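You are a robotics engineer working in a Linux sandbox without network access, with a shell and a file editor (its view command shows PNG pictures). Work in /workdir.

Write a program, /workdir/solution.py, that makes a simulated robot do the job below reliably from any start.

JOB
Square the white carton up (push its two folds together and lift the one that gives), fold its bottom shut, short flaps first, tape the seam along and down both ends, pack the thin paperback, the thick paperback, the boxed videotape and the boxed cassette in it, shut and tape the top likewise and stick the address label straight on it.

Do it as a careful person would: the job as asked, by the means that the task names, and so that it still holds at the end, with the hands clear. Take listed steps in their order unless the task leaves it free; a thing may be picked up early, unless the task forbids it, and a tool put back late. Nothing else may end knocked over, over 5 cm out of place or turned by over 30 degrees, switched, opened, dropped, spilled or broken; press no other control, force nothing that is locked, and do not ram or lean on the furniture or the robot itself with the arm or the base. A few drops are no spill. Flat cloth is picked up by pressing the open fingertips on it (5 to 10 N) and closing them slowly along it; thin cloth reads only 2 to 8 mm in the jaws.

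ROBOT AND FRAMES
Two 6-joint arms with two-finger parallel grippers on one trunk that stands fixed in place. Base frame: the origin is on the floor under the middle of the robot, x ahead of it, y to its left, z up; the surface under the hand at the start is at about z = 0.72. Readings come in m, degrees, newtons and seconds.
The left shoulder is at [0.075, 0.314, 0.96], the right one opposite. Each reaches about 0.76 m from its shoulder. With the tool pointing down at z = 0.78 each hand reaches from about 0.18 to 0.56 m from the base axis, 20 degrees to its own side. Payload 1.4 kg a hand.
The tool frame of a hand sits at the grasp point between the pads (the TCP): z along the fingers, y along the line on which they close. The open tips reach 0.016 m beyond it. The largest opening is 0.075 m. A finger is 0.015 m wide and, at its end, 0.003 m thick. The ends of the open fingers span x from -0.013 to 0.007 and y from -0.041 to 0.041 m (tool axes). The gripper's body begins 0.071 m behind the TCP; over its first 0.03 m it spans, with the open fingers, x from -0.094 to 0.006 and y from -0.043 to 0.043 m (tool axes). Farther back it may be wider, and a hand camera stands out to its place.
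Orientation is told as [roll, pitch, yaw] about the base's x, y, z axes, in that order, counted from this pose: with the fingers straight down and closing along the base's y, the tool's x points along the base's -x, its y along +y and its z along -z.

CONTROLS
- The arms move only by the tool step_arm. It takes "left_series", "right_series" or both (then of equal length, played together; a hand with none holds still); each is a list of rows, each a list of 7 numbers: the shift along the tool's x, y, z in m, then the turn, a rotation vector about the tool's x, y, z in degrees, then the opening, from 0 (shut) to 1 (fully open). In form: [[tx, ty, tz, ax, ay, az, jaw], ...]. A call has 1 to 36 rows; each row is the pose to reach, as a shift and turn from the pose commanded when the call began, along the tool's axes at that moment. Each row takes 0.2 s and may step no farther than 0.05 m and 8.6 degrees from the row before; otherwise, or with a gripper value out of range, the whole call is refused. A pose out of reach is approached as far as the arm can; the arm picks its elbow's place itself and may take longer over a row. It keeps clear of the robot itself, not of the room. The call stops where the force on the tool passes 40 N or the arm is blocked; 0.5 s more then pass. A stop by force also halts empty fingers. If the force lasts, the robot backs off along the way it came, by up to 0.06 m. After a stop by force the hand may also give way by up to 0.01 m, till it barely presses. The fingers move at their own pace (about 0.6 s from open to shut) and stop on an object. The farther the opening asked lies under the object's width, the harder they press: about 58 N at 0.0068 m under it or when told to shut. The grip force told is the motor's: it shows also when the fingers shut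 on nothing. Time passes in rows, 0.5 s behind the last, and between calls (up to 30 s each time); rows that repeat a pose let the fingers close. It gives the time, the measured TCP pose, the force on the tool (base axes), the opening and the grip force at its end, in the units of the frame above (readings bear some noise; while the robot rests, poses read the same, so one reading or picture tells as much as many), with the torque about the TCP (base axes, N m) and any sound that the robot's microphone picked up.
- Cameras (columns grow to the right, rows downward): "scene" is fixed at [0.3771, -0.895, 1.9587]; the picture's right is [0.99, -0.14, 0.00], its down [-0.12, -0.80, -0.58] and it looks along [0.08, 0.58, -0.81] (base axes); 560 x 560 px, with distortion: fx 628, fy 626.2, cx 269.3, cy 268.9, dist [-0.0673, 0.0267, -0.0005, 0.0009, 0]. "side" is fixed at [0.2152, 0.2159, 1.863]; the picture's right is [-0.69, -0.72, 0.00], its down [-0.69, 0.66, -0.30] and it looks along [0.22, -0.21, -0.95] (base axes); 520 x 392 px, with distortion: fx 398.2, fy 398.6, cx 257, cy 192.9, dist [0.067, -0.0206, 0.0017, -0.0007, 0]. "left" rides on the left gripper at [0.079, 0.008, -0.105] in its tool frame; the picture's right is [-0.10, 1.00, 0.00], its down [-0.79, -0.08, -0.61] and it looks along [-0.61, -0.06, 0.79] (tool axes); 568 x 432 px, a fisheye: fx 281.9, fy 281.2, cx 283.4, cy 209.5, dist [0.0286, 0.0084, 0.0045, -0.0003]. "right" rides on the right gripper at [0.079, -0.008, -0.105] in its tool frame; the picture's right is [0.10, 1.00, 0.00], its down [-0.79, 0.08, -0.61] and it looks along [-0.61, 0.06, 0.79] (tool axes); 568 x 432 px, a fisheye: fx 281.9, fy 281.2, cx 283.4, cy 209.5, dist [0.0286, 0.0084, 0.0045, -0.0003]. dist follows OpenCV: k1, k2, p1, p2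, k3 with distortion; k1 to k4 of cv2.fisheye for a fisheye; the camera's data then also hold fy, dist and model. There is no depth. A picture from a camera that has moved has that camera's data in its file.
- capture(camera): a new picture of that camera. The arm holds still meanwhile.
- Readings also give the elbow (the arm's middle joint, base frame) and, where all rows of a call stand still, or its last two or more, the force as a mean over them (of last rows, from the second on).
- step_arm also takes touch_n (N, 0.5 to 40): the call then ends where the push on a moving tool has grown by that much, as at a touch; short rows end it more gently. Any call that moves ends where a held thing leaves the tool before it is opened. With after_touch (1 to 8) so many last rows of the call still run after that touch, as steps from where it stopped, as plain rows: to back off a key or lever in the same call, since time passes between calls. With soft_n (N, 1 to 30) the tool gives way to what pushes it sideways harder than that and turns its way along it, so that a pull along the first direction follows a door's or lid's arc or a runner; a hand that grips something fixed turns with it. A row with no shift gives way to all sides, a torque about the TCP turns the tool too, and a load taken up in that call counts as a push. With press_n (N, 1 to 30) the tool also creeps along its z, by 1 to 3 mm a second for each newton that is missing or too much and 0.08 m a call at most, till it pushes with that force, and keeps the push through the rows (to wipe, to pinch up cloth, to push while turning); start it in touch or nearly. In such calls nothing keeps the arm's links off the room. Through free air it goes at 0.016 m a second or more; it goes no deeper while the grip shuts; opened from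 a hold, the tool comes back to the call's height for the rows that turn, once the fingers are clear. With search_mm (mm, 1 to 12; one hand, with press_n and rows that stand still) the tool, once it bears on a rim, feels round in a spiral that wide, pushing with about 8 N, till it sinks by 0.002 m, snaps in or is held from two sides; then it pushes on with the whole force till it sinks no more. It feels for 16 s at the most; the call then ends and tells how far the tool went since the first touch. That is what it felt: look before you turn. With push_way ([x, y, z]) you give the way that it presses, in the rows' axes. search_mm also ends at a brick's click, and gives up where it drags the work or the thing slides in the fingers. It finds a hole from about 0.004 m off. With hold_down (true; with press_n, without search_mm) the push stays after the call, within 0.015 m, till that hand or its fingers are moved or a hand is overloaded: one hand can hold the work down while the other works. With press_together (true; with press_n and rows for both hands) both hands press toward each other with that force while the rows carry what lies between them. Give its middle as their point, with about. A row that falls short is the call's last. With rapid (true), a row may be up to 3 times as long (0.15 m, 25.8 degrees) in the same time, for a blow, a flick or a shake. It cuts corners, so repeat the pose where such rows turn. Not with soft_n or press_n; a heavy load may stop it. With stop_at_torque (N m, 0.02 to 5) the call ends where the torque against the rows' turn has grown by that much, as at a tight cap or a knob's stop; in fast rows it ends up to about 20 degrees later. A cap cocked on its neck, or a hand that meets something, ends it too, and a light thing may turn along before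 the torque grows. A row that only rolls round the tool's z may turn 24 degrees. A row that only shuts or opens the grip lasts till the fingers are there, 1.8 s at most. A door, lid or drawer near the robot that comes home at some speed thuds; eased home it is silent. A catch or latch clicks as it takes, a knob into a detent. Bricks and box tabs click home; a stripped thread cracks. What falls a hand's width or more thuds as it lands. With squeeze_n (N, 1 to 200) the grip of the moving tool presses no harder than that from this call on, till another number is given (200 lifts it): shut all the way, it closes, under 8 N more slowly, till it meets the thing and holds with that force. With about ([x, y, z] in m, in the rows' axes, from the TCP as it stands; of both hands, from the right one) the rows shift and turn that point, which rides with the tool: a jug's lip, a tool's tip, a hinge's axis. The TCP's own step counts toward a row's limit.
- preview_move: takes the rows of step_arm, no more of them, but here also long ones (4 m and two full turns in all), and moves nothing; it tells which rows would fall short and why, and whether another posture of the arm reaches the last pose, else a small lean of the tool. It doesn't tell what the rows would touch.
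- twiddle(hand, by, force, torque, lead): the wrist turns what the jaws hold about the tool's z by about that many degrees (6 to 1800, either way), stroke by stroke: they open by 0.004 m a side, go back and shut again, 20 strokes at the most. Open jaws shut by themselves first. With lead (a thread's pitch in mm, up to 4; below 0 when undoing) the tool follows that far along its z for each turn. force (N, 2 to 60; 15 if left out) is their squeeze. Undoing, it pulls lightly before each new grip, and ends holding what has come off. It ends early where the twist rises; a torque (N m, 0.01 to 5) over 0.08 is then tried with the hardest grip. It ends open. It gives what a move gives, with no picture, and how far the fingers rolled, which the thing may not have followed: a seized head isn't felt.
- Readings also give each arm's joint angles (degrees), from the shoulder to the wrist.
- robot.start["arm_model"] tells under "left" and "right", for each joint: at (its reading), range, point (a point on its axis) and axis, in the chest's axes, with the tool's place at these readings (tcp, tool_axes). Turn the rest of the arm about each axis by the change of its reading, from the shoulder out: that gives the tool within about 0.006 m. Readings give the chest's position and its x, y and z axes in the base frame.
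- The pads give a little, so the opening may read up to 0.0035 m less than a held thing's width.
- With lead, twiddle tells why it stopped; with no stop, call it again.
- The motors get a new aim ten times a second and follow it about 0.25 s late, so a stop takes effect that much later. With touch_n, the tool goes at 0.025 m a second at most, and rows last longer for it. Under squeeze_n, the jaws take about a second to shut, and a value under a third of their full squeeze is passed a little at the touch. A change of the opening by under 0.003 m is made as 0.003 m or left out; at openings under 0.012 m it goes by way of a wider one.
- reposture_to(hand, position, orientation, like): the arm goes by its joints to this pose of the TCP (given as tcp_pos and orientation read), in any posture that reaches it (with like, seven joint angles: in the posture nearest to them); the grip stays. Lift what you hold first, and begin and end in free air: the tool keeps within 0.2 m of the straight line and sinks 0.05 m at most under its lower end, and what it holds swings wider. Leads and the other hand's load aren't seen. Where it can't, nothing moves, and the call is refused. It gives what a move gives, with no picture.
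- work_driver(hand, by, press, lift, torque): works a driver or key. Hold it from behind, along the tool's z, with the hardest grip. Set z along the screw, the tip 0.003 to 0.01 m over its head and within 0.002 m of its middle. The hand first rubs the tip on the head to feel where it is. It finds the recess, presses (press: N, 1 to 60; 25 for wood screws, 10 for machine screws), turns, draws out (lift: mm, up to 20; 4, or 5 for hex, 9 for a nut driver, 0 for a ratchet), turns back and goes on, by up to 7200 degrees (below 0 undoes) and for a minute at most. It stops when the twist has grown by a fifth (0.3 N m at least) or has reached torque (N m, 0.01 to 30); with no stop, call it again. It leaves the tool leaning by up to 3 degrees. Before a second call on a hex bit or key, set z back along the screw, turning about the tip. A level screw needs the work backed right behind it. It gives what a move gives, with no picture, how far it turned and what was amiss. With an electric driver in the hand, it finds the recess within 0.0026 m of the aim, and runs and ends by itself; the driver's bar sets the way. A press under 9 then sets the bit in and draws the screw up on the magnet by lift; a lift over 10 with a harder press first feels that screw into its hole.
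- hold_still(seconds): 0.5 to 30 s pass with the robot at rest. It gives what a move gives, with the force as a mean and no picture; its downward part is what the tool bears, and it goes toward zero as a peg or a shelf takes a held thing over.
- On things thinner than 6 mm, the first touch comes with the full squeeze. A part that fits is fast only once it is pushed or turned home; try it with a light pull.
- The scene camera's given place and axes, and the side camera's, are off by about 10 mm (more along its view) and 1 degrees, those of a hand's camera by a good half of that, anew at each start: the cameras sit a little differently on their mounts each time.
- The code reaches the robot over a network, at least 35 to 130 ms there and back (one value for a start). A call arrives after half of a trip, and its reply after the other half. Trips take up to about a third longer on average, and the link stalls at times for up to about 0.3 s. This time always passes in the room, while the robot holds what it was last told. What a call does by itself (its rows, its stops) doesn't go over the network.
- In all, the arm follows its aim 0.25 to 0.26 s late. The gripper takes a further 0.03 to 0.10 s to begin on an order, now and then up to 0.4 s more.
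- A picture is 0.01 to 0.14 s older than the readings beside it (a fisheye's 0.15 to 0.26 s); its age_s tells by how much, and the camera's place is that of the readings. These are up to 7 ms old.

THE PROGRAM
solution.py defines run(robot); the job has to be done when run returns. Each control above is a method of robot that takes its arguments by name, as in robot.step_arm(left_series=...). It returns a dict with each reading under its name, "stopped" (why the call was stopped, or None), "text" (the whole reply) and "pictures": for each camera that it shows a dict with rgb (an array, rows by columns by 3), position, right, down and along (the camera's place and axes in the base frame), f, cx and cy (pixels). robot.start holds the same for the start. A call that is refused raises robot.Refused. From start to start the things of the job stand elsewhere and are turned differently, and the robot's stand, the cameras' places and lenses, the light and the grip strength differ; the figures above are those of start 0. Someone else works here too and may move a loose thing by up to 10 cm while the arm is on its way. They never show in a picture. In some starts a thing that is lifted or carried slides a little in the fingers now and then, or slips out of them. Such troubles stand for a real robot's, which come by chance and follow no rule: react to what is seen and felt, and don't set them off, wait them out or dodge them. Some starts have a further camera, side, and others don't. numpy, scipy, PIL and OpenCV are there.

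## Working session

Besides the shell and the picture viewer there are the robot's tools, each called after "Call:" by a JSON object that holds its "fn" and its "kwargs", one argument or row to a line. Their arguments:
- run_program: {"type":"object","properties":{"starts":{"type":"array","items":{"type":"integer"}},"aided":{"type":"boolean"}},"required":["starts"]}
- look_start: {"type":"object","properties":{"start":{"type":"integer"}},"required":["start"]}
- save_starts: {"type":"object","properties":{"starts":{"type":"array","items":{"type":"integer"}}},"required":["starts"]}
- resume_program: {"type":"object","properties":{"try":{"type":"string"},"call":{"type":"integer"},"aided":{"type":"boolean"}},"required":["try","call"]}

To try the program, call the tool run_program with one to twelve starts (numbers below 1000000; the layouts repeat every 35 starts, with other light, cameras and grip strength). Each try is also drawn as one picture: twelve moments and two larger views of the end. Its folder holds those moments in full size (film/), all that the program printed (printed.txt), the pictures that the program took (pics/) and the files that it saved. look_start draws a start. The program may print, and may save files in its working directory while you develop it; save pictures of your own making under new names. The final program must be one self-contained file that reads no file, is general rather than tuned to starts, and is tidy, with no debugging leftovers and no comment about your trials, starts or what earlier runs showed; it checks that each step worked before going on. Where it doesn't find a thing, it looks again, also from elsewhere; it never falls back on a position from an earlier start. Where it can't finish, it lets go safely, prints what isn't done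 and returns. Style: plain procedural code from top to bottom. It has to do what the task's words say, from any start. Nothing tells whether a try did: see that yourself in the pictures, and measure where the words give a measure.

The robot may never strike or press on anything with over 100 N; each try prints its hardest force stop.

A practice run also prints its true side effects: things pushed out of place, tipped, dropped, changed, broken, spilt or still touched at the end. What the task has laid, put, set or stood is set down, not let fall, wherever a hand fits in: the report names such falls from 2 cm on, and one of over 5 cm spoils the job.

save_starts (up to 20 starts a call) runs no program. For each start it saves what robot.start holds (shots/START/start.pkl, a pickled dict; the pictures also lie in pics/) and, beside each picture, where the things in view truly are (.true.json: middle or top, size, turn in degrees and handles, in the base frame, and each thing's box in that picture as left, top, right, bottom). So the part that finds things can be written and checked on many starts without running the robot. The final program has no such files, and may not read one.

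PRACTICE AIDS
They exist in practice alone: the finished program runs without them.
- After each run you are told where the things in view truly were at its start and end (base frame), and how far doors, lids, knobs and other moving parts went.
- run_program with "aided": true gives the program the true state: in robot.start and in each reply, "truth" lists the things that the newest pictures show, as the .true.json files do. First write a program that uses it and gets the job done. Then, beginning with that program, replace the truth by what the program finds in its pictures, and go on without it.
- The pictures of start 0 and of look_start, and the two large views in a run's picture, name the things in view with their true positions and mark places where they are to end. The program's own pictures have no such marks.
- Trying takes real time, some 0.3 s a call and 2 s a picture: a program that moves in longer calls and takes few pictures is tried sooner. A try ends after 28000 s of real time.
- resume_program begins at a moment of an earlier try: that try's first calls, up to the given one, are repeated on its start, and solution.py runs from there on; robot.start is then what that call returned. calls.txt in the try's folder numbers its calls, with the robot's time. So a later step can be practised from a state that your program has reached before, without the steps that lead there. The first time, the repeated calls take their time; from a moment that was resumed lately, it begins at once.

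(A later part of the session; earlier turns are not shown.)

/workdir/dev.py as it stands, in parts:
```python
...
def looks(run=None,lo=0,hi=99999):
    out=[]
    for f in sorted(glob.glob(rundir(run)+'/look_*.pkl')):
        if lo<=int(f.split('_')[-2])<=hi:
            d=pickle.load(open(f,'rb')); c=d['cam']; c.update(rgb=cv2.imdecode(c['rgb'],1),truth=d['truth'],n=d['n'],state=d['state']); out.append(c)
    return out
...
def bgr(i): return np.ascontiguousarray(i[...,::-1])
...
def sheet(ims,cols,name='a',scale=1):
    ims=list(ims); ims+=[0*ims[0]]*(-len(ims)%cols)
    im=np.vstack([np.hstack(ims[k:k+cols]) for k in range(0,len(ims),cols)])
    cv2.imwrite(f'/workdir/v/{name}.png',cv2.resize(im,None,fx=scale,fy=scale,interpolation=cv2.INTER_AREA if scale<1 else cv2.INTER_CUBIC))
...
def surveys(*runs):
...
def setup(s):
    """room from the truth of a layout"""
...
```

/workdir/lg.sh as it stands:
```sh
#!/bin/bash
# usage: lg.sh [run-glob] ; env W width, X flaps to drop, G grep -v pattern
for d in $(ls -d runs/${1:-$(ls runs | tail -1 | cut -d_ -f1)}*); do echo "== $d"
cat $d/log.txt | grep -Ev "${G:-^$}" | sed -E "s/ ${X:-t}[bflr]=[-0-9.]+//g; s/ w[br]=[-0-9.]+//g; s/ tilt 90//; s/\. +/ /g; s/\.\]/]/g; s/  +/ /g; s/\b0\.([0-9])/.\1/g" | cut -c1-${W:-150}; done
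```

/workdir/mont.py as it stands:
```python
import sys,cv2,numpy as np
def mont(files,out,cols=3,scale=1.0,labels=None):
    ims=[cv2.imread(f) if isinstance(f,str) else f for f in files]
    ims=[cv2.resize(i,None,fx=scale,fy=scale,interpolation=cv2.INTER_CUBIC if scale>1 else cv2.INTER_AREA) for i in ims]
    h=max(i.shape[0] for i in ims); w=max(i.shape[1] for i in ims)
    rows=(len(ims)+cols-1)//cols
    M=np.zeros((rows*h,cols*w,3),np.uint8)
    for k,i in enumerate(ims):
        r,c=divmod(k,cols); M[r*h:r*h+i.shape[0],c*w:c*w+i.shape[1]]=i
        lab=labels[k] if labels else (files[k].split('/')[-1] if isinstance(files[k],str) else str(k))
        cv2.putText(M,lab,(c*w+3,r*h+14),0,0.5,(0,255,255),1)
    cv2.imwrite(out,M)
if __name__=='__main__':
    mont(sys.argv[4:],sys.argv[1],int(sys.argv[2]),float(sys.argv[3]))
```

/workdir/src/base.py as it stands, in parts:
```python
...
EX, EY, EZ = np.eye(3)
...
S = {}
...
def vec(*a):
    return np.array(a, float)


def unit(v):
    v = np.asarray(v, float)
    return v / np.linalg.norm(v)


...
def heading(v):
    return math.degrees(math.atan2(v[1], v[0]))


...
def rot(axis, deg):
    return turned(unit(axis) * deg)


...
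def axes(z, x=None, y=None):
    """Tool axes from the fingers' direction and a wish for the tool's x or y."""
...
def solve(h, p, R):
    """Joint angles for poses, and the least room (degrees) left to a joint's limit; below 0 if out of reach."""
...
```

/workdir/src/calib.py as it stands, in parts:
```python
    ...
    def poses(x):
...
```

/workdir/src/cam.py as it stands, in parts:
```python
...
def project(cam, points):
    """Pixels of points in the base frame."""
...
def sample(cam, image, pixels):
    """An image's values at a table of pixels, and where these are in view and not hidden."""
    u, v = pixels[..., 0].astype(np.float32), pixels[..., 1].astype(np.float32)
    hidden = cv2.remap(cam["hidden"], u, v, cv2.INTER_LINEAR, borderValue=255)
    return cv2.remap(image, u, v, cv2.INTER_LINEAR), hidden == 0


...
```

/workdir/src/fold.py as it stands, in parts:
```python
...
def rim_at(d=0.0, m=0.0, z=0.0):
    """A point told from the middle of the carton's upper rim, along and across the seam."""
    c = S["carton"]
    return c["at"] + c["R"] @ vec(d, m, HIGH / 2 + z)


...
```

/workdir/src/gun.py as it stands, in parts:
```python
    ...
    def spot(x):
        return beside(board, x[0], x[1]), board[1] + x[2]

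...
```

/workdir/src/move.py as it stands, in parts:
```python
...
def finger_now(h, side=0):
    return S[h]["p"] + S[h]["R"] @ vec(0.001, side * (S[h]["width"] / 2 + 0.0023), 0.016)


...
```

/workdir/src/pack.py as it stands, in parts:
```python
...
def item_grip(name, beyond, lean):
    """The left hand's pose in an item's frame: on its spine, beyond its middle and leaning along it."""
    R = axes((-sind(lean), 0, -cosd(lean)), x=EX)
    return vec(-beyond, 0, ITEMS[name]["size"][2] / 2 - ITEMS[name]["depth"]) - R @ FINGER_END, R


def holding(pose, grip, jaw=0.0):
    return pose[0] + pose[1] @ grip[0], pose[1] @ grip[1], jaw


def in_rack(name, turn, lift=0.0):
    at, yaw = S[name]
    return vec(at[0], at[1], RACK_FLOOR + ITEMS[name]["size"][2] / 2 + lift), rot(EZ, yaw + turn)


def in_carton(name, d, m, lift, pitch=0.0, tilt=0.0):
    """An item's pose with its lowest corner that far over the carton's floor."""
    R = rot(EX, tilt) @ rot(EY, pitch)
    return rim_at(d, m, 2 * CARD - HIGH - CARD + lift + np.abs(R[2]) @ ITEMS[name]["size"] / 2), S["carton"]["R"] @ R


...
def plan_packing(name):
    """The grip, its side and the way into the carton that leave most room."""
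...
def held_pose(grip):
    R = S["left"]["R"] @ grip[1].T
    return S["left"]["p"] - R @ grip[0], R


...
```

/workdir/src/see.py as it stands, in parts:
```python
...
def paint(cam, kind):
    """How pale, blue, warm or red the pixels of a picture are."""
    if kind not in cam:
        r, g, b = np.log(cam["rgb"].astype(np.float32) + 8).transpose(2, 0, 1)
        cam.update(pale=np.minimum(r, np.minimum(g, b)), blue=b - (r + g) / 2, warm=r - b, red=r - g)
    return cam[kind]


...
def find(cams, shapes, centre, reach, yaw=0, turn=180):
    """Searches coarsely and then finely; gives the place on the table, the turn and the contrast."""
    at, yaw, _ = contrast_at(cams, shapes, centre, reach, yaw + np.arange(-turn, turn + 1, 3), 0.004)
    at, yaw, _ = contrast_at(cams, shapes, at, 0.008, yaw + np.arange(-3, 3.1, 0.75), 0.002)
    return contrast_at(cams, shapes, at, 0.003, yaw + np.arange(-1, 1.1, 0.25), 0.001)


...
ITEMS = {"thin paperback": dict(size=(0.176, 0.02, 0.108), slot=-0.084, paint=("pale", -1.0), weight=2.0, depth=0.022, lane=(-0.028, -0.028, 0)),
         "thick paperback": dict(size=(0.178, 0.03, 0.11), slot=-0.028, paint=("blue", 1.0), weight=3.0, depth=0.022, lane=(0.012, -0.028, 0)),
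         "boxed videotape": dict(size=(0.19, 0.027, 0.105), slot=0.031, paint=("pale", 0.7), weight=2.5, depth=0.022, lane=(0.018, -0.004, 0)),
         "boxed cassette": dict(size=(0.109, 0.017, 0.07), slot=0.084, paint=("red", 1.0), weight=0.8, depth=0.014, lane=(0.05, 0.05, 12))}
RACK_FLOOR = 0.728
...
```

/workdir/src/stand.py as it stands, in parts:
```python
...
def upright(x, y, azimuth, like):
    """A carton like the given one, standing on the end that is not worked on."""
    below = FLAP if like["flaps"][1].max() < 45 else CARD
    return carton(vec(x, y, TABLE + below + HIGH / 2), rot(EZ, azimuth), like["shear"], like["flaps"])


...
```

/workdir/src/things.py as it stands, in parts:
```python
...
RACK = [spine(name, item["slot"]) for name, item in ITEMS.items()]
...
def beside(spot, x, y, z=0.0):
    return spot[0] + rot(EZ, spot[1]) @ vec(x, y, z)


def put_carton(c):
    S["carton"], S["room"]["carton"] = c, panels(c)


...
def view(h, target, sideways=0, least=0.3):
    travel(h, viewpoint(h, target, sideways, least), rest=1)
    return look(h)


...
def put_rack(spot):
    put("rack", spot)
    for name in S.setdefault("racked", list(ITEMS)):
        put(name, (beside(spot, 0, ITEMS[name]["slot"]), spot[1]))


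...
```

```bash
cd /workdir && W=200 ./lg.sh
```

```text
== runs/076_start9
 plan thin paperback [ 0 .059 33.389 .006 -.009 12.729 .222] .0051
 find rack [.587 .343] 153.5 .3
 plan thin paperback [ 0 .054 39.293 -.003 -.013 2.252 -.996] .0001
 find rack [.577 .346] 152.5 .22
 gripped thin paperback .0198 [ 4 2 -8] [ 1 -2 0]
[lifted] t=465.6 
 l p=[.6509 .4008 .9294] err=[ -0 -2 -19] rerr=[-1 2 -0] F=[ .9 -.1 -4.7] w=.0198 q=[-14 56 41 48 66 -35]
 [before] t=465.6 n=298 at [454 -27 785] az 128.1 sh 89 fl [1 4 4 1] seen .81 | err [-3 -0 0] -.7 | b0 f1 l-0 r-0
 I lifted n=298: [603 428 890] y3.0 t93
[619 419 890]
 I over n=302: thin [ 13 -27 264] y-15 t89
#### mark over call 302 t 471.6
 L 303 want [ -3 -28 270] err [-2 -3 -6] [ .8 2.4 -.5] F [ 9 3 -6] w .0195
 L 304 want [-10 -28 164] err [4 3 1] [ .6 -2.1 -.3] F [ 0 -0 -0] w .0195
 L 305 want [-13 -28 116] err [4 2 1] [ .5 -.9 .2] F [-2 -2 -1] w .0195
 I in n=308: thin [ 8 -26 116] y26 t89 thick [ 248 -342 58] y-65 t90 boxed [ 226 -287 55] y-65 t90 boxed [ 205 -238 38] y-65 t90
 L 309 want [-13 -28 64] err [-2 2 3] [-.1 -.1 .1] F [ 1 -0 0] w .0195
 I low n=312: thin [ 3 -25 65] y19 t90 thick [ 248 -342 58] y-65 t90 boxed [ 226 -287 55] y-65 t90 boxed [ 205 -238 38] y-65 t90
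 L 313 want [-13 -28 54] err [-4 0 2] [-.3 .9 .3] F [1 1 7] w .0195
 I off n=318: thin [ 0 -25 55] y-50 t90 thick [ 248 -342 58] y-65 t90 boxed [ 226 -287 55] y-65 t90 boxed [ 205 -238 38] y-65 t90
 [after] t=483.8 n=318 at [454 -27 785] az 128.1 sh 89 fl [1 4 4 1] seen .81 | err [-3 -0 0] -.7 | b0 f1 l-0 r-0
#### mark thin paperback call 319 t 485.4
 plan thick paperback [ 0 .052 29.767 .003 -.008 12.365 -.864] .0042
 find rack [.548 .357] 152.0 .44
 plan thick paperback [ 0 .059 31.648 .02 -.007 20.304 .048] .0056
 find rack [.551 .359] 152.0 .45
 gripped thick paperback .0297 [ 3 1 -6] [ 0 -2 0]
[lifted] t=498.9 
 l p=[.606 .3635 .9373] err=[ -0 2 -16] rerr=[-1 2 0] F=[-.3 -.1 -6.4] w=.0297 q=[-10 54 40 62 72 -33]
 [before] t=498.9 n=337 at [454 -27 785] az 128.1 sh 89 fl [1 3 3 1] seen .84 | err [-3 -0 -1] -.7 | b0 f1 l-0 r-0
 I lifted n=337: [570 379 898] y-36.0 t90
[564 385 897]
 I over n=341: thick [ 16 14 291] y-7 t88
#### mark over call 341 t 505.1
 L 342 want [ 20 12 295] err [ 5 -0 -10] [ 1.5 -1.8 -.5] F [-3 -1 -3] w .0297
 L 343 want [ 2 12 175] err [-1 2 3] [.4 1.1 .4] F [ 3 0 -3] w .0297
 L 344 want [ -7 12 115] err [-1 2 1] [.3 .6 .5] F [11 3 -5] w .0297
 I in n=347: thin [ 0 -25 56] y-50 t90 thick [-18 14 118] y-36 t89 boxed [ 226 -287 57] y-68 t90 boxed [ 205 -238 39] y-68 t90
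 L 348 want [-7 12 63] err [ 4 3 -0] [-0 -.7 -.2] F [ 6 1 -2] w .0297
 L 349 want [ -7 -28 61] err [-2 1 1] [0 .2 .9] F [ 9 3 -4] w .0297
 I low n=352: thin [ -0 -52 57] y90 t86 thick [-20 -24 64] y-24 t90 boxed [ 226 -287 57] y-68 t90 boxed [ 205 -238 39] y-68 t90
 L 353 want [ -7 -28 53] err [3 1 2] [ .1 -.6 .5] F [ 8 3 -0] w .0297
 I off n=358: thin [ -0 -49 56] y-65 t90 thick [-15 -24 57] y-16 t90 boxed [ 226 -287 57] y-68 t90 boxed [ 205 -238 39] y-68 t90
 [after] t=519.8 n=358 at [454 -27 785] az 128.1 sh 89 fl [1 3 3 1] seen .84 | err [-2 1 -1] -.7 | b0 f1 l-0 r-0
#### mark thick paperback call 359 t 521.9
```

```bash
cd /workdir && rm -f v/a.png && cat > /tmp/a.py <<'E'
exec(open('/workdir/dev.py').read())
L=[c for c in looks('076') if c['name']=='left']
print([c['n'] for c in L])
sheet([bgr(L[i]['rgb']) for i in (0,2,4,5,7,8,12,14,15)],3,scale=0.8)
E
python3 /tmp/a.py
```

```text
[284, 288, 293, 295, 300, 306, 310, 316, 323, 327, 332, 334, 339, 345, 350, 356]
```

View /workdir/v/a.png

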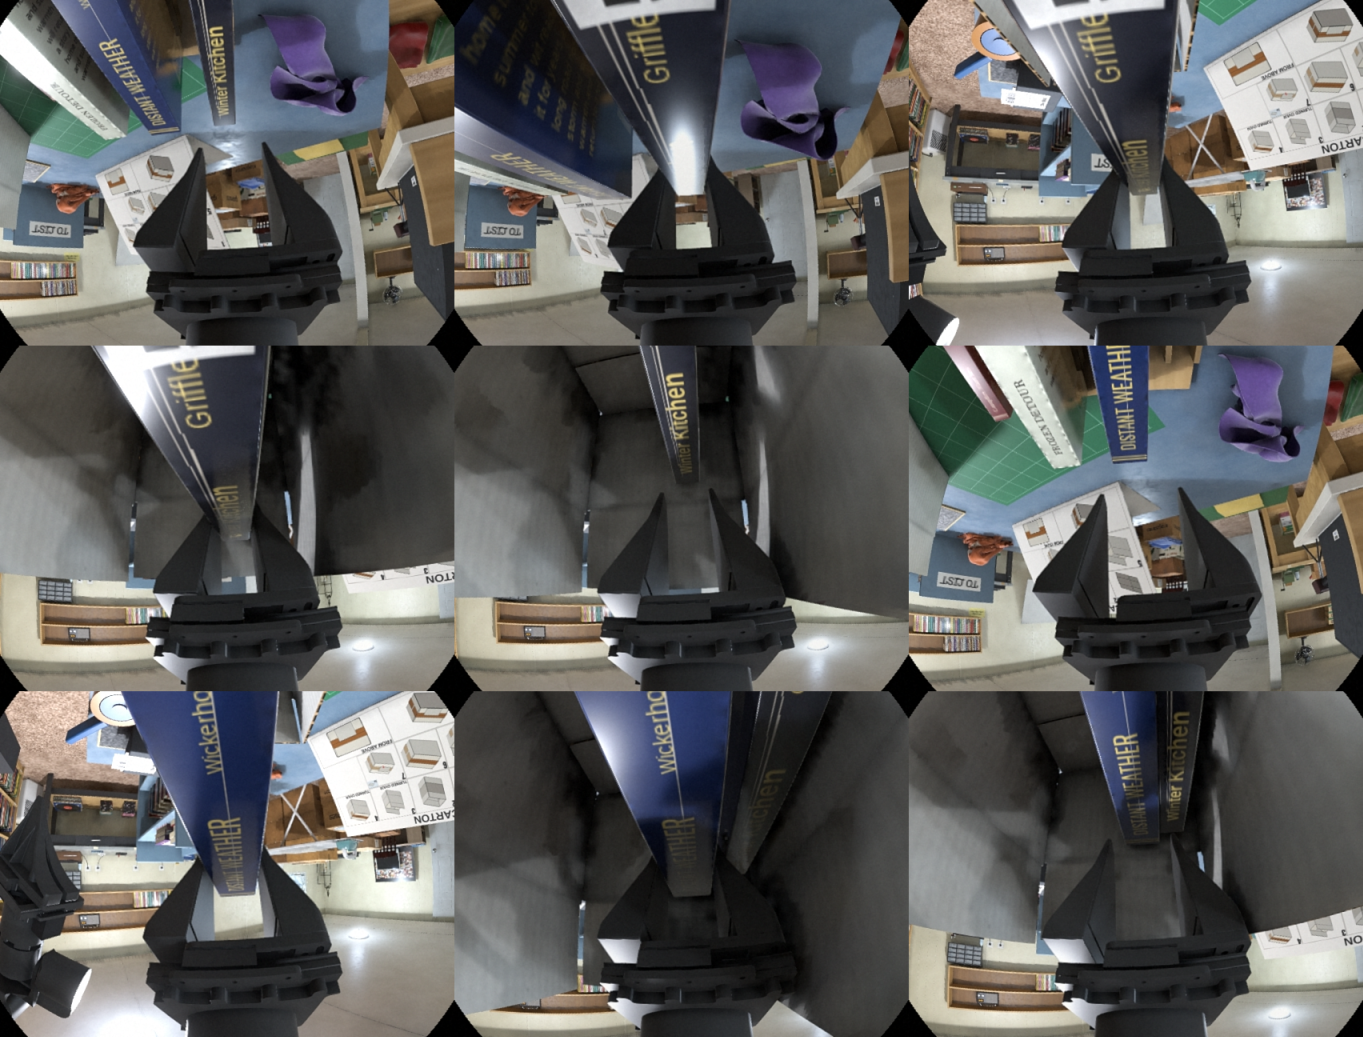

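```bash
cd /workdir && python3 - <<'E'
s=open('src/see.py').read()
s=s.replace('"""How pale, blue, warm or red the pixels of a picture are."""','"""How pale, light, blue, warm or red the pixels of a picture are."""').replace("blue=b - (r + g) / 2,","light=(r + g) / 2, blue=b - (r + g) / 2,")
s+='''

def lettering(cam, name, pose, reach=0):
    """The fine detail on an item's spine and so many millimetres round it, and where that is in view."""
    size = ITEMS[name]["size"]
    xs, ys = (np.arange(-n, n + 1) / 1000 for n in (int(500 * s) - 1 + reach for s in size[:2]))
    points = pose[0] + (xs[:, None, None] * EX + ys[:, None] * EY + size[2] / 2 * EZ) @ pose[1].T
    values, seen = sample(cam, paint(cam, "light"), project(cam, points))
    seen = cv2.erode(np.float32(seen), np.ones((3, 3)))
    fine, broad = (cv2.GaussianBlur(values * seen, (0, 0), s) / np.maximum(cv2.GaussianBlur(seen, (0, 0), s), 1e-3) for s in (0.9, 3))
    return np.clip(fine - broad, -0.2, 0.2) * seen, seen


def recognise(cam, name, poses, reach):
    """The pose, shifted by up to reach millimetres, at which an item's spine looks most as it did before; and how much."""
    best = (poses[0], 0.0)
    for at, R in poses:
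        detail, seen = lettering(cam, name, (at, R), reach)
        for known in (S["spines"][name], S["spines"][name][::-1, ::-1].copy()):
            product, here, there = (cv2.matchTemplate(a, b, cv2.TM_CCORR) for a, b in (
                (detail, known), (detail ** 2, np.ones_like(known)), (seen, known ** 2)))
            likeness = product / np.sqrt(np.maximum(here, 0.5) * np.maximum(there, 0.3 * (known ** 2).sum()))
            i, j = np.unravel_index(likeness.argmax(), likeness.shape)
            best = max(best, ((at + R @ vec(i - reach, j - reach, 0) / 1000, R), float(likeness[i, j])), key=lambda b: b[1])
    return best
'''
open('src/see.py','w').write(s)
E
rm -f v/a.png; cat > /tmp/a.py <<'E'
exec(open('/workdir/dev.py').read())
DS=surveys(); cams=DS[9]
at,yaw,k=find(cams,RACK,(0.5,0.35),0.28); print(at,yaw,k)
S['room']={}; put_rack((at,yaw)); S['spines']={}
ims=[]
for n in ITEMS:
    pose=in_rack(n,0)
    c=max([c for c in cams if c['name']=='left'],key=lambda c: lettering(c,n,pose)[1].mean()*(c['at']-pose[0])[2]/np.linalg.norm(c['at']-pose[0])**3)
    S['spines'][n]=lettering(c,n,pose)[0]; print(n,(c['at']-pose[0]).round(2))
    ims.append(np.uint8(cv2.copyMakeBorder(S['spines'][n].T,0,32-S['spines'][n].shape[1],0,200-len(S['spines'][n]),0)*600+128))
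spines=S['spines']; pickle.dump(spines,open('/tmp/spines9.pkl','wb')); sheet(ims,2,scale=2.5)
L={c['n']:c for c in looks('076') if c['name']=='left'}
def mine(p): R,t=S['frame']; return np.r_[R@np.array(p[:2])+t,p[2]]
for k,n in ((284,'thin paperback'),(288,'thin paperback'),(323,'thick paperback'),(327,'thick paperback')):
    c=L[k]; S.update(c['state']); S['spines']=spines; t=time.time()
    pose,sc=recognise(c,n,[in_rack(n,a) for a in np.arange(-9,9.1,1.5)],30)
    print('hover',k,pose[0],round(heading(pose[1][:,0]),1),round(sc,2),mine(c['truth'][n]['centre']),round(time.time()-t,2))
for k,n in ((316,'thin paperback'),(356,'thin paperback'),(356,'thick paperback'),(316,'thick paperback')):
    c=L[k]; S.update(c['state']); S['spines']=spines
    at,R=in_carton(n,0,-0.03,0)
    pose,sc=recognise(c,n,[(at,R@rot(EZ,a)) for a in np.arange(-6,6.1,1.5)],35); Rc=S['carton']['R']
    print('in',k,n,((pose[0]-rim_at())@Rc*1000).round(),round(heading(pose[1][:,0]),1),round(sc,2),((mine(c['truth'][n]['centre'])-rim_at())@Rc*1000).round())
for k,n,g in ((293,'thin paperback',(0.05,37)),(295,'thin paperback',(0.05,37)),(300,'thin paperback',(0.05,37)),(306,'thin paperback',(0.05,37)),(332,'thick paperback',(0.056,30)),(339,'thick paperback',(0.056,30)),(350,'thick paperback',(0.056,30))):
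    c=L[k]; S.update(c['state']); S['spines']=spines; t=time.time()
    grip=item_grip(n,*g); at,R=held_pose(grip); tip=finger_now('left'); res=[]
    for p in np.arange(-8,8.1,1):
        for dz in np.arange(-0.006,0.012,0.002):
            T=R@rot(EY,p)@R.T; pose,sc=recognise(c,n,[(tip+T@(at-tip)+dz*R[:,2],T@R)],20 if 'thin' in n else 8); res.append((round(sc,2),p,round(dz*1000),((tip-pose[0])@pose[1]*1000).round()))
    res.sort(key=lambda r:-r[0]); print('hand',k,res[:3],round(time.time()-t,2))
E
python3 /tmp/a.py | sed 's/np.float64//g; s/array//g'
```

```text
[0.575 0.363 0.72 ] 138.25 0.2265727911144495
thin paperback [-0.24 -0.26  0.37]
thick paperback [-0.21 -0.22  0.36]
boxed videotape [-0.23  0.05  0.31]
boxed cassette [-0.19  0.09  0.33]
hover 284 [0.5991 0.4347 0.782 ] 150.5 0.54 [0.5987 0.4284 0.782 ] 0.04
hover 288 [0.6013 0.4298 0.782 ] 152.0 0.55 [0.5987 0.4284 0.782 ] 0.03
hover 323 [0.5645 0.3828 0.783 ] 149.5 0.61 [0.5704 0.3791 0.783 ] 0.04
hover 327 [0.5664 0.3849 0.783 ] 150.5 0.6 [0.5704 0.3791 0.783 ] 0.04
in 316 thin paperback [-25. -57. -68.] 134.1 0.39 [  0. -25. -67.]
in 356 thin paperback [-12.  -4. -69.] 126.6 0.55 [ -0. -49. -66.]
in 356 thick paperback [ -8. -28. -68.] 128.1 0.53 [-15. -24. -66.]
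in 316 thick paperback [ 13.   4. -68.] 126.6 0.38 [ 248. -342.  -64.]
hand 293 [(0.55, (2.0), -2, ([-69.,   8.,  33.])), (0.55, (3.0), 0, ([-69.,   8.,  31.])), (0.55, (4.0), 2, ([-69.,   8.,  29.]))] 0.85
hand 295 [(0.57, (5.0), -6, ([-46.,  10.,  37.])), (0.57, (6.0), -6, ([-45.,  10.,  37.])), (0.57, (7.0), -6, ([-43.,  10.,  37.]))] 0.86
hand 300 [(0.54, (8.0), -6, ([-64.,  15.,  37.])), (0.53, (4.0), -6, ([-49.,   9.,  37.])), (0.53, (5.0), -6, ([-69.,  14.,  37.]))] 0.84
hand 306 [(0.59, (0.0), -6, ([-30.,   8.,  37.])), (0.57, (-8.0), -6, ([-58., -18.,  37.])), (0.57, (-7.0), -4, ([-58., -18.,  35.]))] 0.86
hand 332 [(0.38, (0.0), 0, ([-48.,   2.,  33.])), (0.37, (-4.0), -6, ([-47.,   2.,  38.])), (0.37, (-3.0), -6, ([-49.,   2.,  38.]))] 0.71
hand 339 [(0.33, (3.0), 8, ([-63.,  -0.,  25.])), (0.32, (-5.0), -6, ([-48.,   1.,  38.])), (0.32, (-4.0), -6, ([-47.,   1.,  38.]))] 0.73
hand 350 [(0.34, (-5.0), 8, ([-64.,  -6.,  25.])), (0.34, (-5.0), 10, ([-62.,  -5.,  23.])), (0.33, (-6.0), 6, ([-64.,  -6.,  27.]))] 0.73
```

View /workdir/v/a.png

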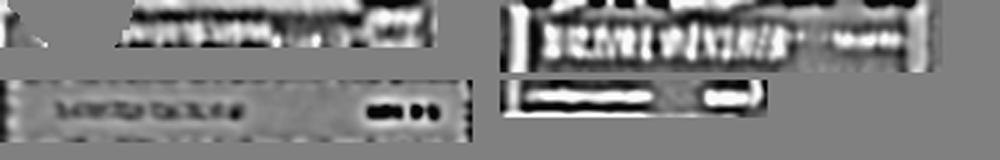

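```bash
cd /workdir && cat > /tmp/a.py <<'E'
exec(open('/workdir/dev.py').read())
import sys
def log(*a): pass
for s in map(int,sys.argv[1:]):
    setup(s); c=S['carton']; c['shear']=90; c['flaps'][1]=90; put_carton(upright(0.455,-0.025,132,c)); out=f"{s:2d}"; bad=0
    for n in ITEMS:
        x,m=plan_packing(n); del S['room'][n]
        m+=np.abs(x[1:] - (0.01, 15, 0, 0, 0, 0)) @ (0.04, 5e-5, 0.02, 0.02, 3e-5, 6e-4)
        out+=f" | {m*1000:3.0f} a{x[1]*1000:3.0f} l{x[2]:3.0f}"; bad|=m<0.007
    if bad: print(out,flush=True)
E
(python3 /tmp/a.py $(seq 0 17) > /tmp/o1 &  python3 /tmp/a.py $(seq 18 34) > /tmp/o2; wait); cat /tmp/o1 /tmp/o2
```

```text
 0 |   9 a 59 l 28 |  11 a 57 l 30 |   9 a 55 l 29 |   2 a 32 l 21
 1 |   9 a 59 l 28 |  10 a 53 l 29 |   9 a 59 l 31 |   6 a 28 l 33
 2 |   9 a 59 l 28 |  10 a 53 l 29 |   9 a 59 l 31 |   6 a 28 l 33
 3 |   9 a 48 l 28 |   9 a 49 l 27 |   9 a 59 l 30 |   2 a 31 l 22
 4 |   9 a 48 l 28 |   9 a 49 l 27 |   6 a 49 l 29 |  -4 a 12 l 43
 5 |   9 a 48 l 28 |   9 a 49 l 27 |   9 a 59 l 30 |   2 a 31 l 22
 6 |   9 a 50 l 31 |  10 a 53 l 29 |   9 a 59 l 31 |   6 a 28 l 33
 7 |  -4 a 12 l 43 |   8 a 58 l 36 |   6 a 43 l 25 |   6 a 28 l 33
 8 |  -0 a 38 l 32 |  -0 a 18 l 31 |   9 a 59 l 30 |   6 a 28 l 33
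 9 |  -4 a  9 l 44 |  10 a 59 l 36 |   8 a 52 l 25 |   2 a 31 l 22
10 |   9 a 59 l 28 |  10 a 53 l 29 |   9 a 59 l 31 |   6 a 28 l 33
11 |   9 a 59 l 28 |  10 a 53 l 29 |   9 a 59 l 31 |   6 a 28 l 33
12 |   8 a 43 l 26 |  10 a 53 l 29 |   9 a 59 l 31 |   6 a 28 l 33
13 |   9 a 48 l 28 |   9 a 49 l 27 |   9 a 59 l 30 |  -2 a 23 l 20
14 | -49 a 81 l 37 |  -4 a 39 l 20 |   9 a 59 l 30 |   4 a 31 l 27
15 |   9 a 48 l 28 |   9 a 49 l 27 |   9 a 59 l 30 |   4 a 30 l 28
16 |   9 a 48 l 28 |   9 a 49 l 27 |   9 a 59 l 30 |   4 a 31 l 27
17 |   9 a 48 l 28 |  11 a 57 l 30 |   9 a 59 l 31 |   6 a 28 l 33
18 | -67 a 80 l 64 | -16 a 85 l 66 |   9 a 59 l 30 |   4 a 31 l 27
19 |   9 a 48 l 28 |   9 a 49 l 27 |   9 a 59 l 30 |   4 a 30 l 28
20 |   9 a 59 l 28 |   9 a 49 l 27 |   9 a 59 l 30 |   2 a 32 l 21
21 |   9 a 48 l 28 |   9 a 49 l 27 |   9 a 59 l 30 |   4 a 31 l 27
22 |   9 a 59 l 28 |  11 a 57 l 30 |   8 a 52 l 25 |   6 a 28 l 33
23 |  -0 a 27 l 24 |   9 a 49 l 27 |   8 a 52 l 25 |   3 a 32 l 22
24 |   9 a 55 l 35 |  10 a 55 l 32 |   9 a 63 l 33 |   3 a 28 l 23
25 |   9 a 48 l 29 |  11 a 57 l 30 |   8 a 52 l 25 |   2 a 32 l 22
26 |   9 a 48 l 28 |   9 a 49 l 27 |   9 a 59 l 30 |   4 a 31 l 27
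27 |   9 a 50 l 31 |  10 a 53 l 29 |   9 a 59 l 31 |   6 a 28 l 33
28 |   9 a 58 l 37 |  11 a 57 l 30 |   9 a 59 l 30 |   3 a 32 l 22
29 |   9 a 48 l 28 |   9 a 49 l 27 |   9 a 59 l 30 |   4 a 30 l 28
30 |   9 a 59 l 28 |  11 a 57 l 30 |   9 a 59 l 31 |   6 a 28 l 33
31 |   9 a 48 l 28 |   9 a 49 l 27 |   9 a 59 l 30 |  -1 a 21 l 24
32 |   9 a 50 l 31 |  10 a 53 l 29 |   9 a 59 l 31 |   6 a 28 l 33
33 |   3 a 48 l 40 |   9 a 49 l 27 |  -0 a 29 l 33 |   3 a 31 l 22
34 |   9 a 48 l 28 |   9 a 49 l 27 |   9 a 59 l 30 |   4 a 31 l 27
```

```bash
cd /workdir && cat > /tmp/a.py <<'E'
exec(open('/workdir/dev.py').read())
import sys
def log(*a): pass
def best(n,spot):
    it=ITEMS[n]; out=(-1,)
    for side in (0,180):
        for lean in (33,36,40):
            g=item_grip(n,it['size'][0]/2-0.03,lean); at=beside(spot,0,it['slot']); R=rot(EZ,spot[1]+side)
            out=max(out,(min(solve('left',*holding((vec(at[0],at[1],RACK_FLOOR+it['size'][2]/2+z),R),g)[:2])[1] for z in (0,0.03)),lean))
    return out
for s in range(35):
    setup(s); spot=S['rack']; r=[best(n,spot) for n in ITEMS]
    if min(r)[0]<4:
        to=unit((S['left']['shoulder']-spot[0])*vec(1,1,0)); out=f"{s:2d} {[(round(a),b) for a,b in r]}"
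        for turn in (0,10,20):
            for d in np.arange(0,0.2,0.005):
                if max(min(best(n,(spot[0]+d*rot(EZ,w)@to,spot[1]+t))[0] for n in ITEMS) for t in (turn,-turn) for w in (-20,0,20))>6: break
            out+=f" | {turn}: {d*1000:.0f}"
        print(out)
E
python3 /tmp/a.py
```

```text
Traceback (most recent call last):
  File "/tmp/a.py", line 14, in <module>
    to=unit((S['left']['shoulder']-spot[0])*vec(1,1,0)); out=f"{s:2d} {[(round(a),b) for a,b in r]}"
                                                                         ~~~~~^^^
TypeError: type numpy.ndarray doesn't define __round__ method
```

```bash
cd /workdir && sed -i 's/(round(a),b)/(round(float(a)),b)/' /tmp/a.py && python3 /tmp/a.py
```

```text
Traceback (most recent call last):
  File "/tmp/a.py", line 14, in <module>
    to=unit((S['left']['shoulder']-spot[0])*vec(1,1,0)); out=f"{s:2d} {[(round(float(a)),b) for a,b in r]}"
                                                                                                ^^^
ValueError: not enough values to unpack (expected 2, got 1)
```

```bash
cd /workdir && sed -i 's/out=(-1,)/out=(-999,0)/' /tmp/a.py && python3 /tmp/a.py
```

```text
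 4 [(59, 36), (47, 40), (21, 40), (-5, 40)] | 0: 10 | 10: 0 | 20: 0
 7 [(-29, 40), (15, 40), (33, 40), (60, 40)] | 0: 30 | 10: 10 | 20: 0
 9 [(-37, 40), (15, 40), (40, 40), (62, 36)] | 0: 40 | 10: 20 | 20: 0
14 [(-56, 36), (2, 36), (26, 33), (23, 33)] | 0: 60 | 10: 50 | 20: 30
18 [(-82, 40), (-36, 40), (25, 40), (38, 33)] | 0: 95 | 10: 75 | 20: 60
33 [(-4, 40), (32, 40), (53, 40), (64, 33)] | 0: 10 | 10: 0 | 20: 0
```

```bash
cd /workdir && cat > /tmp/a.py <<'E'
exec(open('/workdir/dev.py').read())
L={c['n']:c for c in looks('076') if c['name']=='left'}
def mine(p): R,t=S['frame']; return np.r_[R@np.array(p[:2])+t,p[2]]
spines={}
for k0,ks,n,g in ((293,(295,300,306,310),'thin paperback',(0.05,37)),(332,(334,339,345,350),'thick paperback',(0.056,30))):
  c=L[k0]; S.update(c['state']); grip=item_grip(n,*g); grip=(grip[0]-0.007*EZ,grip[1])
  spines[n],seen=lettering(c,n,held_pose(grip)); print(seen.mean(),(spines[n]**2).sum())
  for k in ks:
    c=L[k]; S.update(c['state']); S['spines']=spines; t=time.time()
    at,R=held_pose(grip); tip=finger_now('left'); res=[]
    for p in np.arange(-12,24.1,1.5):
        for dz in np.arange(-0.012,0.005,0.002):
            T=R@rot(EY,p)@R.T; pose,sc=recognise(c,n,[(tip+T@(at-tip)+dz*R[:,2],T@R)],8); res.append((round(sc,2),p,round(dz*1000),((pose[0]-at)@R*1000).round()))
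    res.sort(key=lambda r:-r[0]); print('hand',k,res[:3],max(r[0] for r in res if abs(r[1])>4),round(time.time()-t,2))
for k,n in ((316,'thin paperback'),(356,'thin paperback'),(356,'thick paperback'),(316,'thick paperback')):
    c=L[k]; S.update(c['state']); S['spines']=spines
    at,R=in_carton(n,0,-0.03,0)
    pose,sc=recognise(c,n,[(at+z*EZ,R@rot(EZ,a)) for a in np.arange(-6,6.1,1.5) for z in (-0.004,0,0.004,0.008)],35); Rc=S['carton']['R']
    print('in',k,n,((pose[0]-rim_at())@Rc*1000).round(),round(heading(pose[1][:,0]),1),round(sc,2),((mine(c['truth'][n]['centre'])-rim_at())@Rc*1000).round())
E
python3 /tmp/a.py | sed 's/np.float64//g; s/array//g'
```

```text
0.35308272 14.0139475
hand 295 [(0.85, (1.5), 4, ([-1.,  0.,  3.])), (0.81, (-1.5), -2, ([ 3.,  0., -1.])), (0.81, (0.0), -2, ([-2.,  1., -2.]))] 0.69 1.06
hand 300 [(0.45, (-10.5), -12, ([10.,  1., -2.])), (0.44, (0.0), -10, ([  2.,  -2., -10.])), (0.44, (3.0), -4, ([-0., -2., -7.]))] 0.45 1.04
hand 306 [(0.63, (3.0), -10, ([ -6.,  -8., -12.])), (0.62, (7.5), -2, ([-9., -8., -8.])), (0.61, (-1.5), -6, ([ 9., -5., -4.]))] 0.62 1.1
hand 310 [(0.63, (1.5), 2, ([ 7., -6.,  1.])), (0.62, (-1.5), -4, ([ 9., -6., -2.])), (0.61, (0.0), -2, ([ 8., -6., -2.]))] 0.61 1.07
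0.47866744 14.720457
hand 334 [(0.66, (-1.5), 0, ([ 5., -0.,  2.])), (0.65, (-3.0), -2, ([6., 0., 1.])), (0.64, (0.0), 0, ([0., 0., 0.]))] 0.62 1.12
hand 339 [(0.59, (1.5), -2, ([-8.,  1., -3.])), (0.58, (0.0), 0, ([-0.,  0., -0.])), (0.58, (3.0), 0, ([-8.,  1., -2.]))] 0.56 1.16
hand 345 [(0.51, (1.5), -2, ([-8.,  1., -3.])), (0.49, (0.0), 0, ([ 0.,  0., -0.])), (0.48, (3.0), 0, ([-8.,  1., -2.]))] 0.46 1.15
hand 350 [(0.53, (1.5), -2, ([-8.,  1., -3.])), (0.52, (0.0), -4, ([-7.,  1., -4.])), (0.49, (-3.0), -8, ([-5.,  1., -5.]))] 0.46 1.16
in 316 thin paperback [-30.   3. -65.] 125.1 0.37 [  0. -25. -67.]
in 356 thin paperback [ 28. -55. -61.] 125.1 0.38 [ -0. -49. -66.]
in 356 thick paperback [ 35. -13. -71.] 128.1 0.35 [-15. -24. -66.]
in 316 thick paperback [-14.   2. -64.] 129.6 0.33 [ 248. -342.  -64.]
```

```bash
cd /workdir && rm -f v/a.png; cat > /tmp/a.py <<'E'
exec(open('/workdir/dev.py').read())
L={c['n']:c for c in looks('076') if c['name']=='left'}
def mine(p): R,t=S['frame']; return np.r_[R@np.array(p[:2])+t,p[2]]
ims=[]
def show(c,n,pose):
    d,seen=lettering(c,n,pose,6); size=ITEMS[n]['size']
    xs, ys = (np.arange(-k, k + 1) / 1000 for k in (int(500 * s) - 1 + 6 for s in size[:2]))
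    pts=pose[0] + (xs[:, None, None] * EX + ys[:, None] * EY + size[2] / 2 * EZ) @ pose[1].T
    rgb=bgr(sample(c,c['rgb'],project(c,pts))[0]); g=cv2.cvtColor(np.uint8(d*600+128),cv2.COLOR_GRAY2BGR)
    for im in (rgb,g): ims.append(cv2.copyMakeBorder(im.transpose(1,0,2),0,44-im.shape[1],0,200-len(im),0))
for k0,ks,n in ((293,(295,300,306),'thin paperback'),(332,(334,339,350),'thick paperback')):
  c=L[k0]; S.update(c['state']); pose=in_rack(n,0); h=S['left']
  grip=(h["p"] - pose[0]) @ pose[1] * vec(1, 0, 1), axes(h["R"][:, 2] @ pose[1] * vec(1, 0, 1), x=EX)
  for k in (k0,)+ks:
    c=L[k]; S.update(c['state']); show(c,n,held_pose(grip))
for k,n in ((316,'thin paperback'),(356,'thick paperback')):
    c=L[k]; S.update(c['state']); show(c,n,(mine(c['truth'][n]['centre']),S['carton']['R']))
sheet(ims,2,scale=2.2)
E
python3 /tmp/a.py
```

```text
(no output)
```

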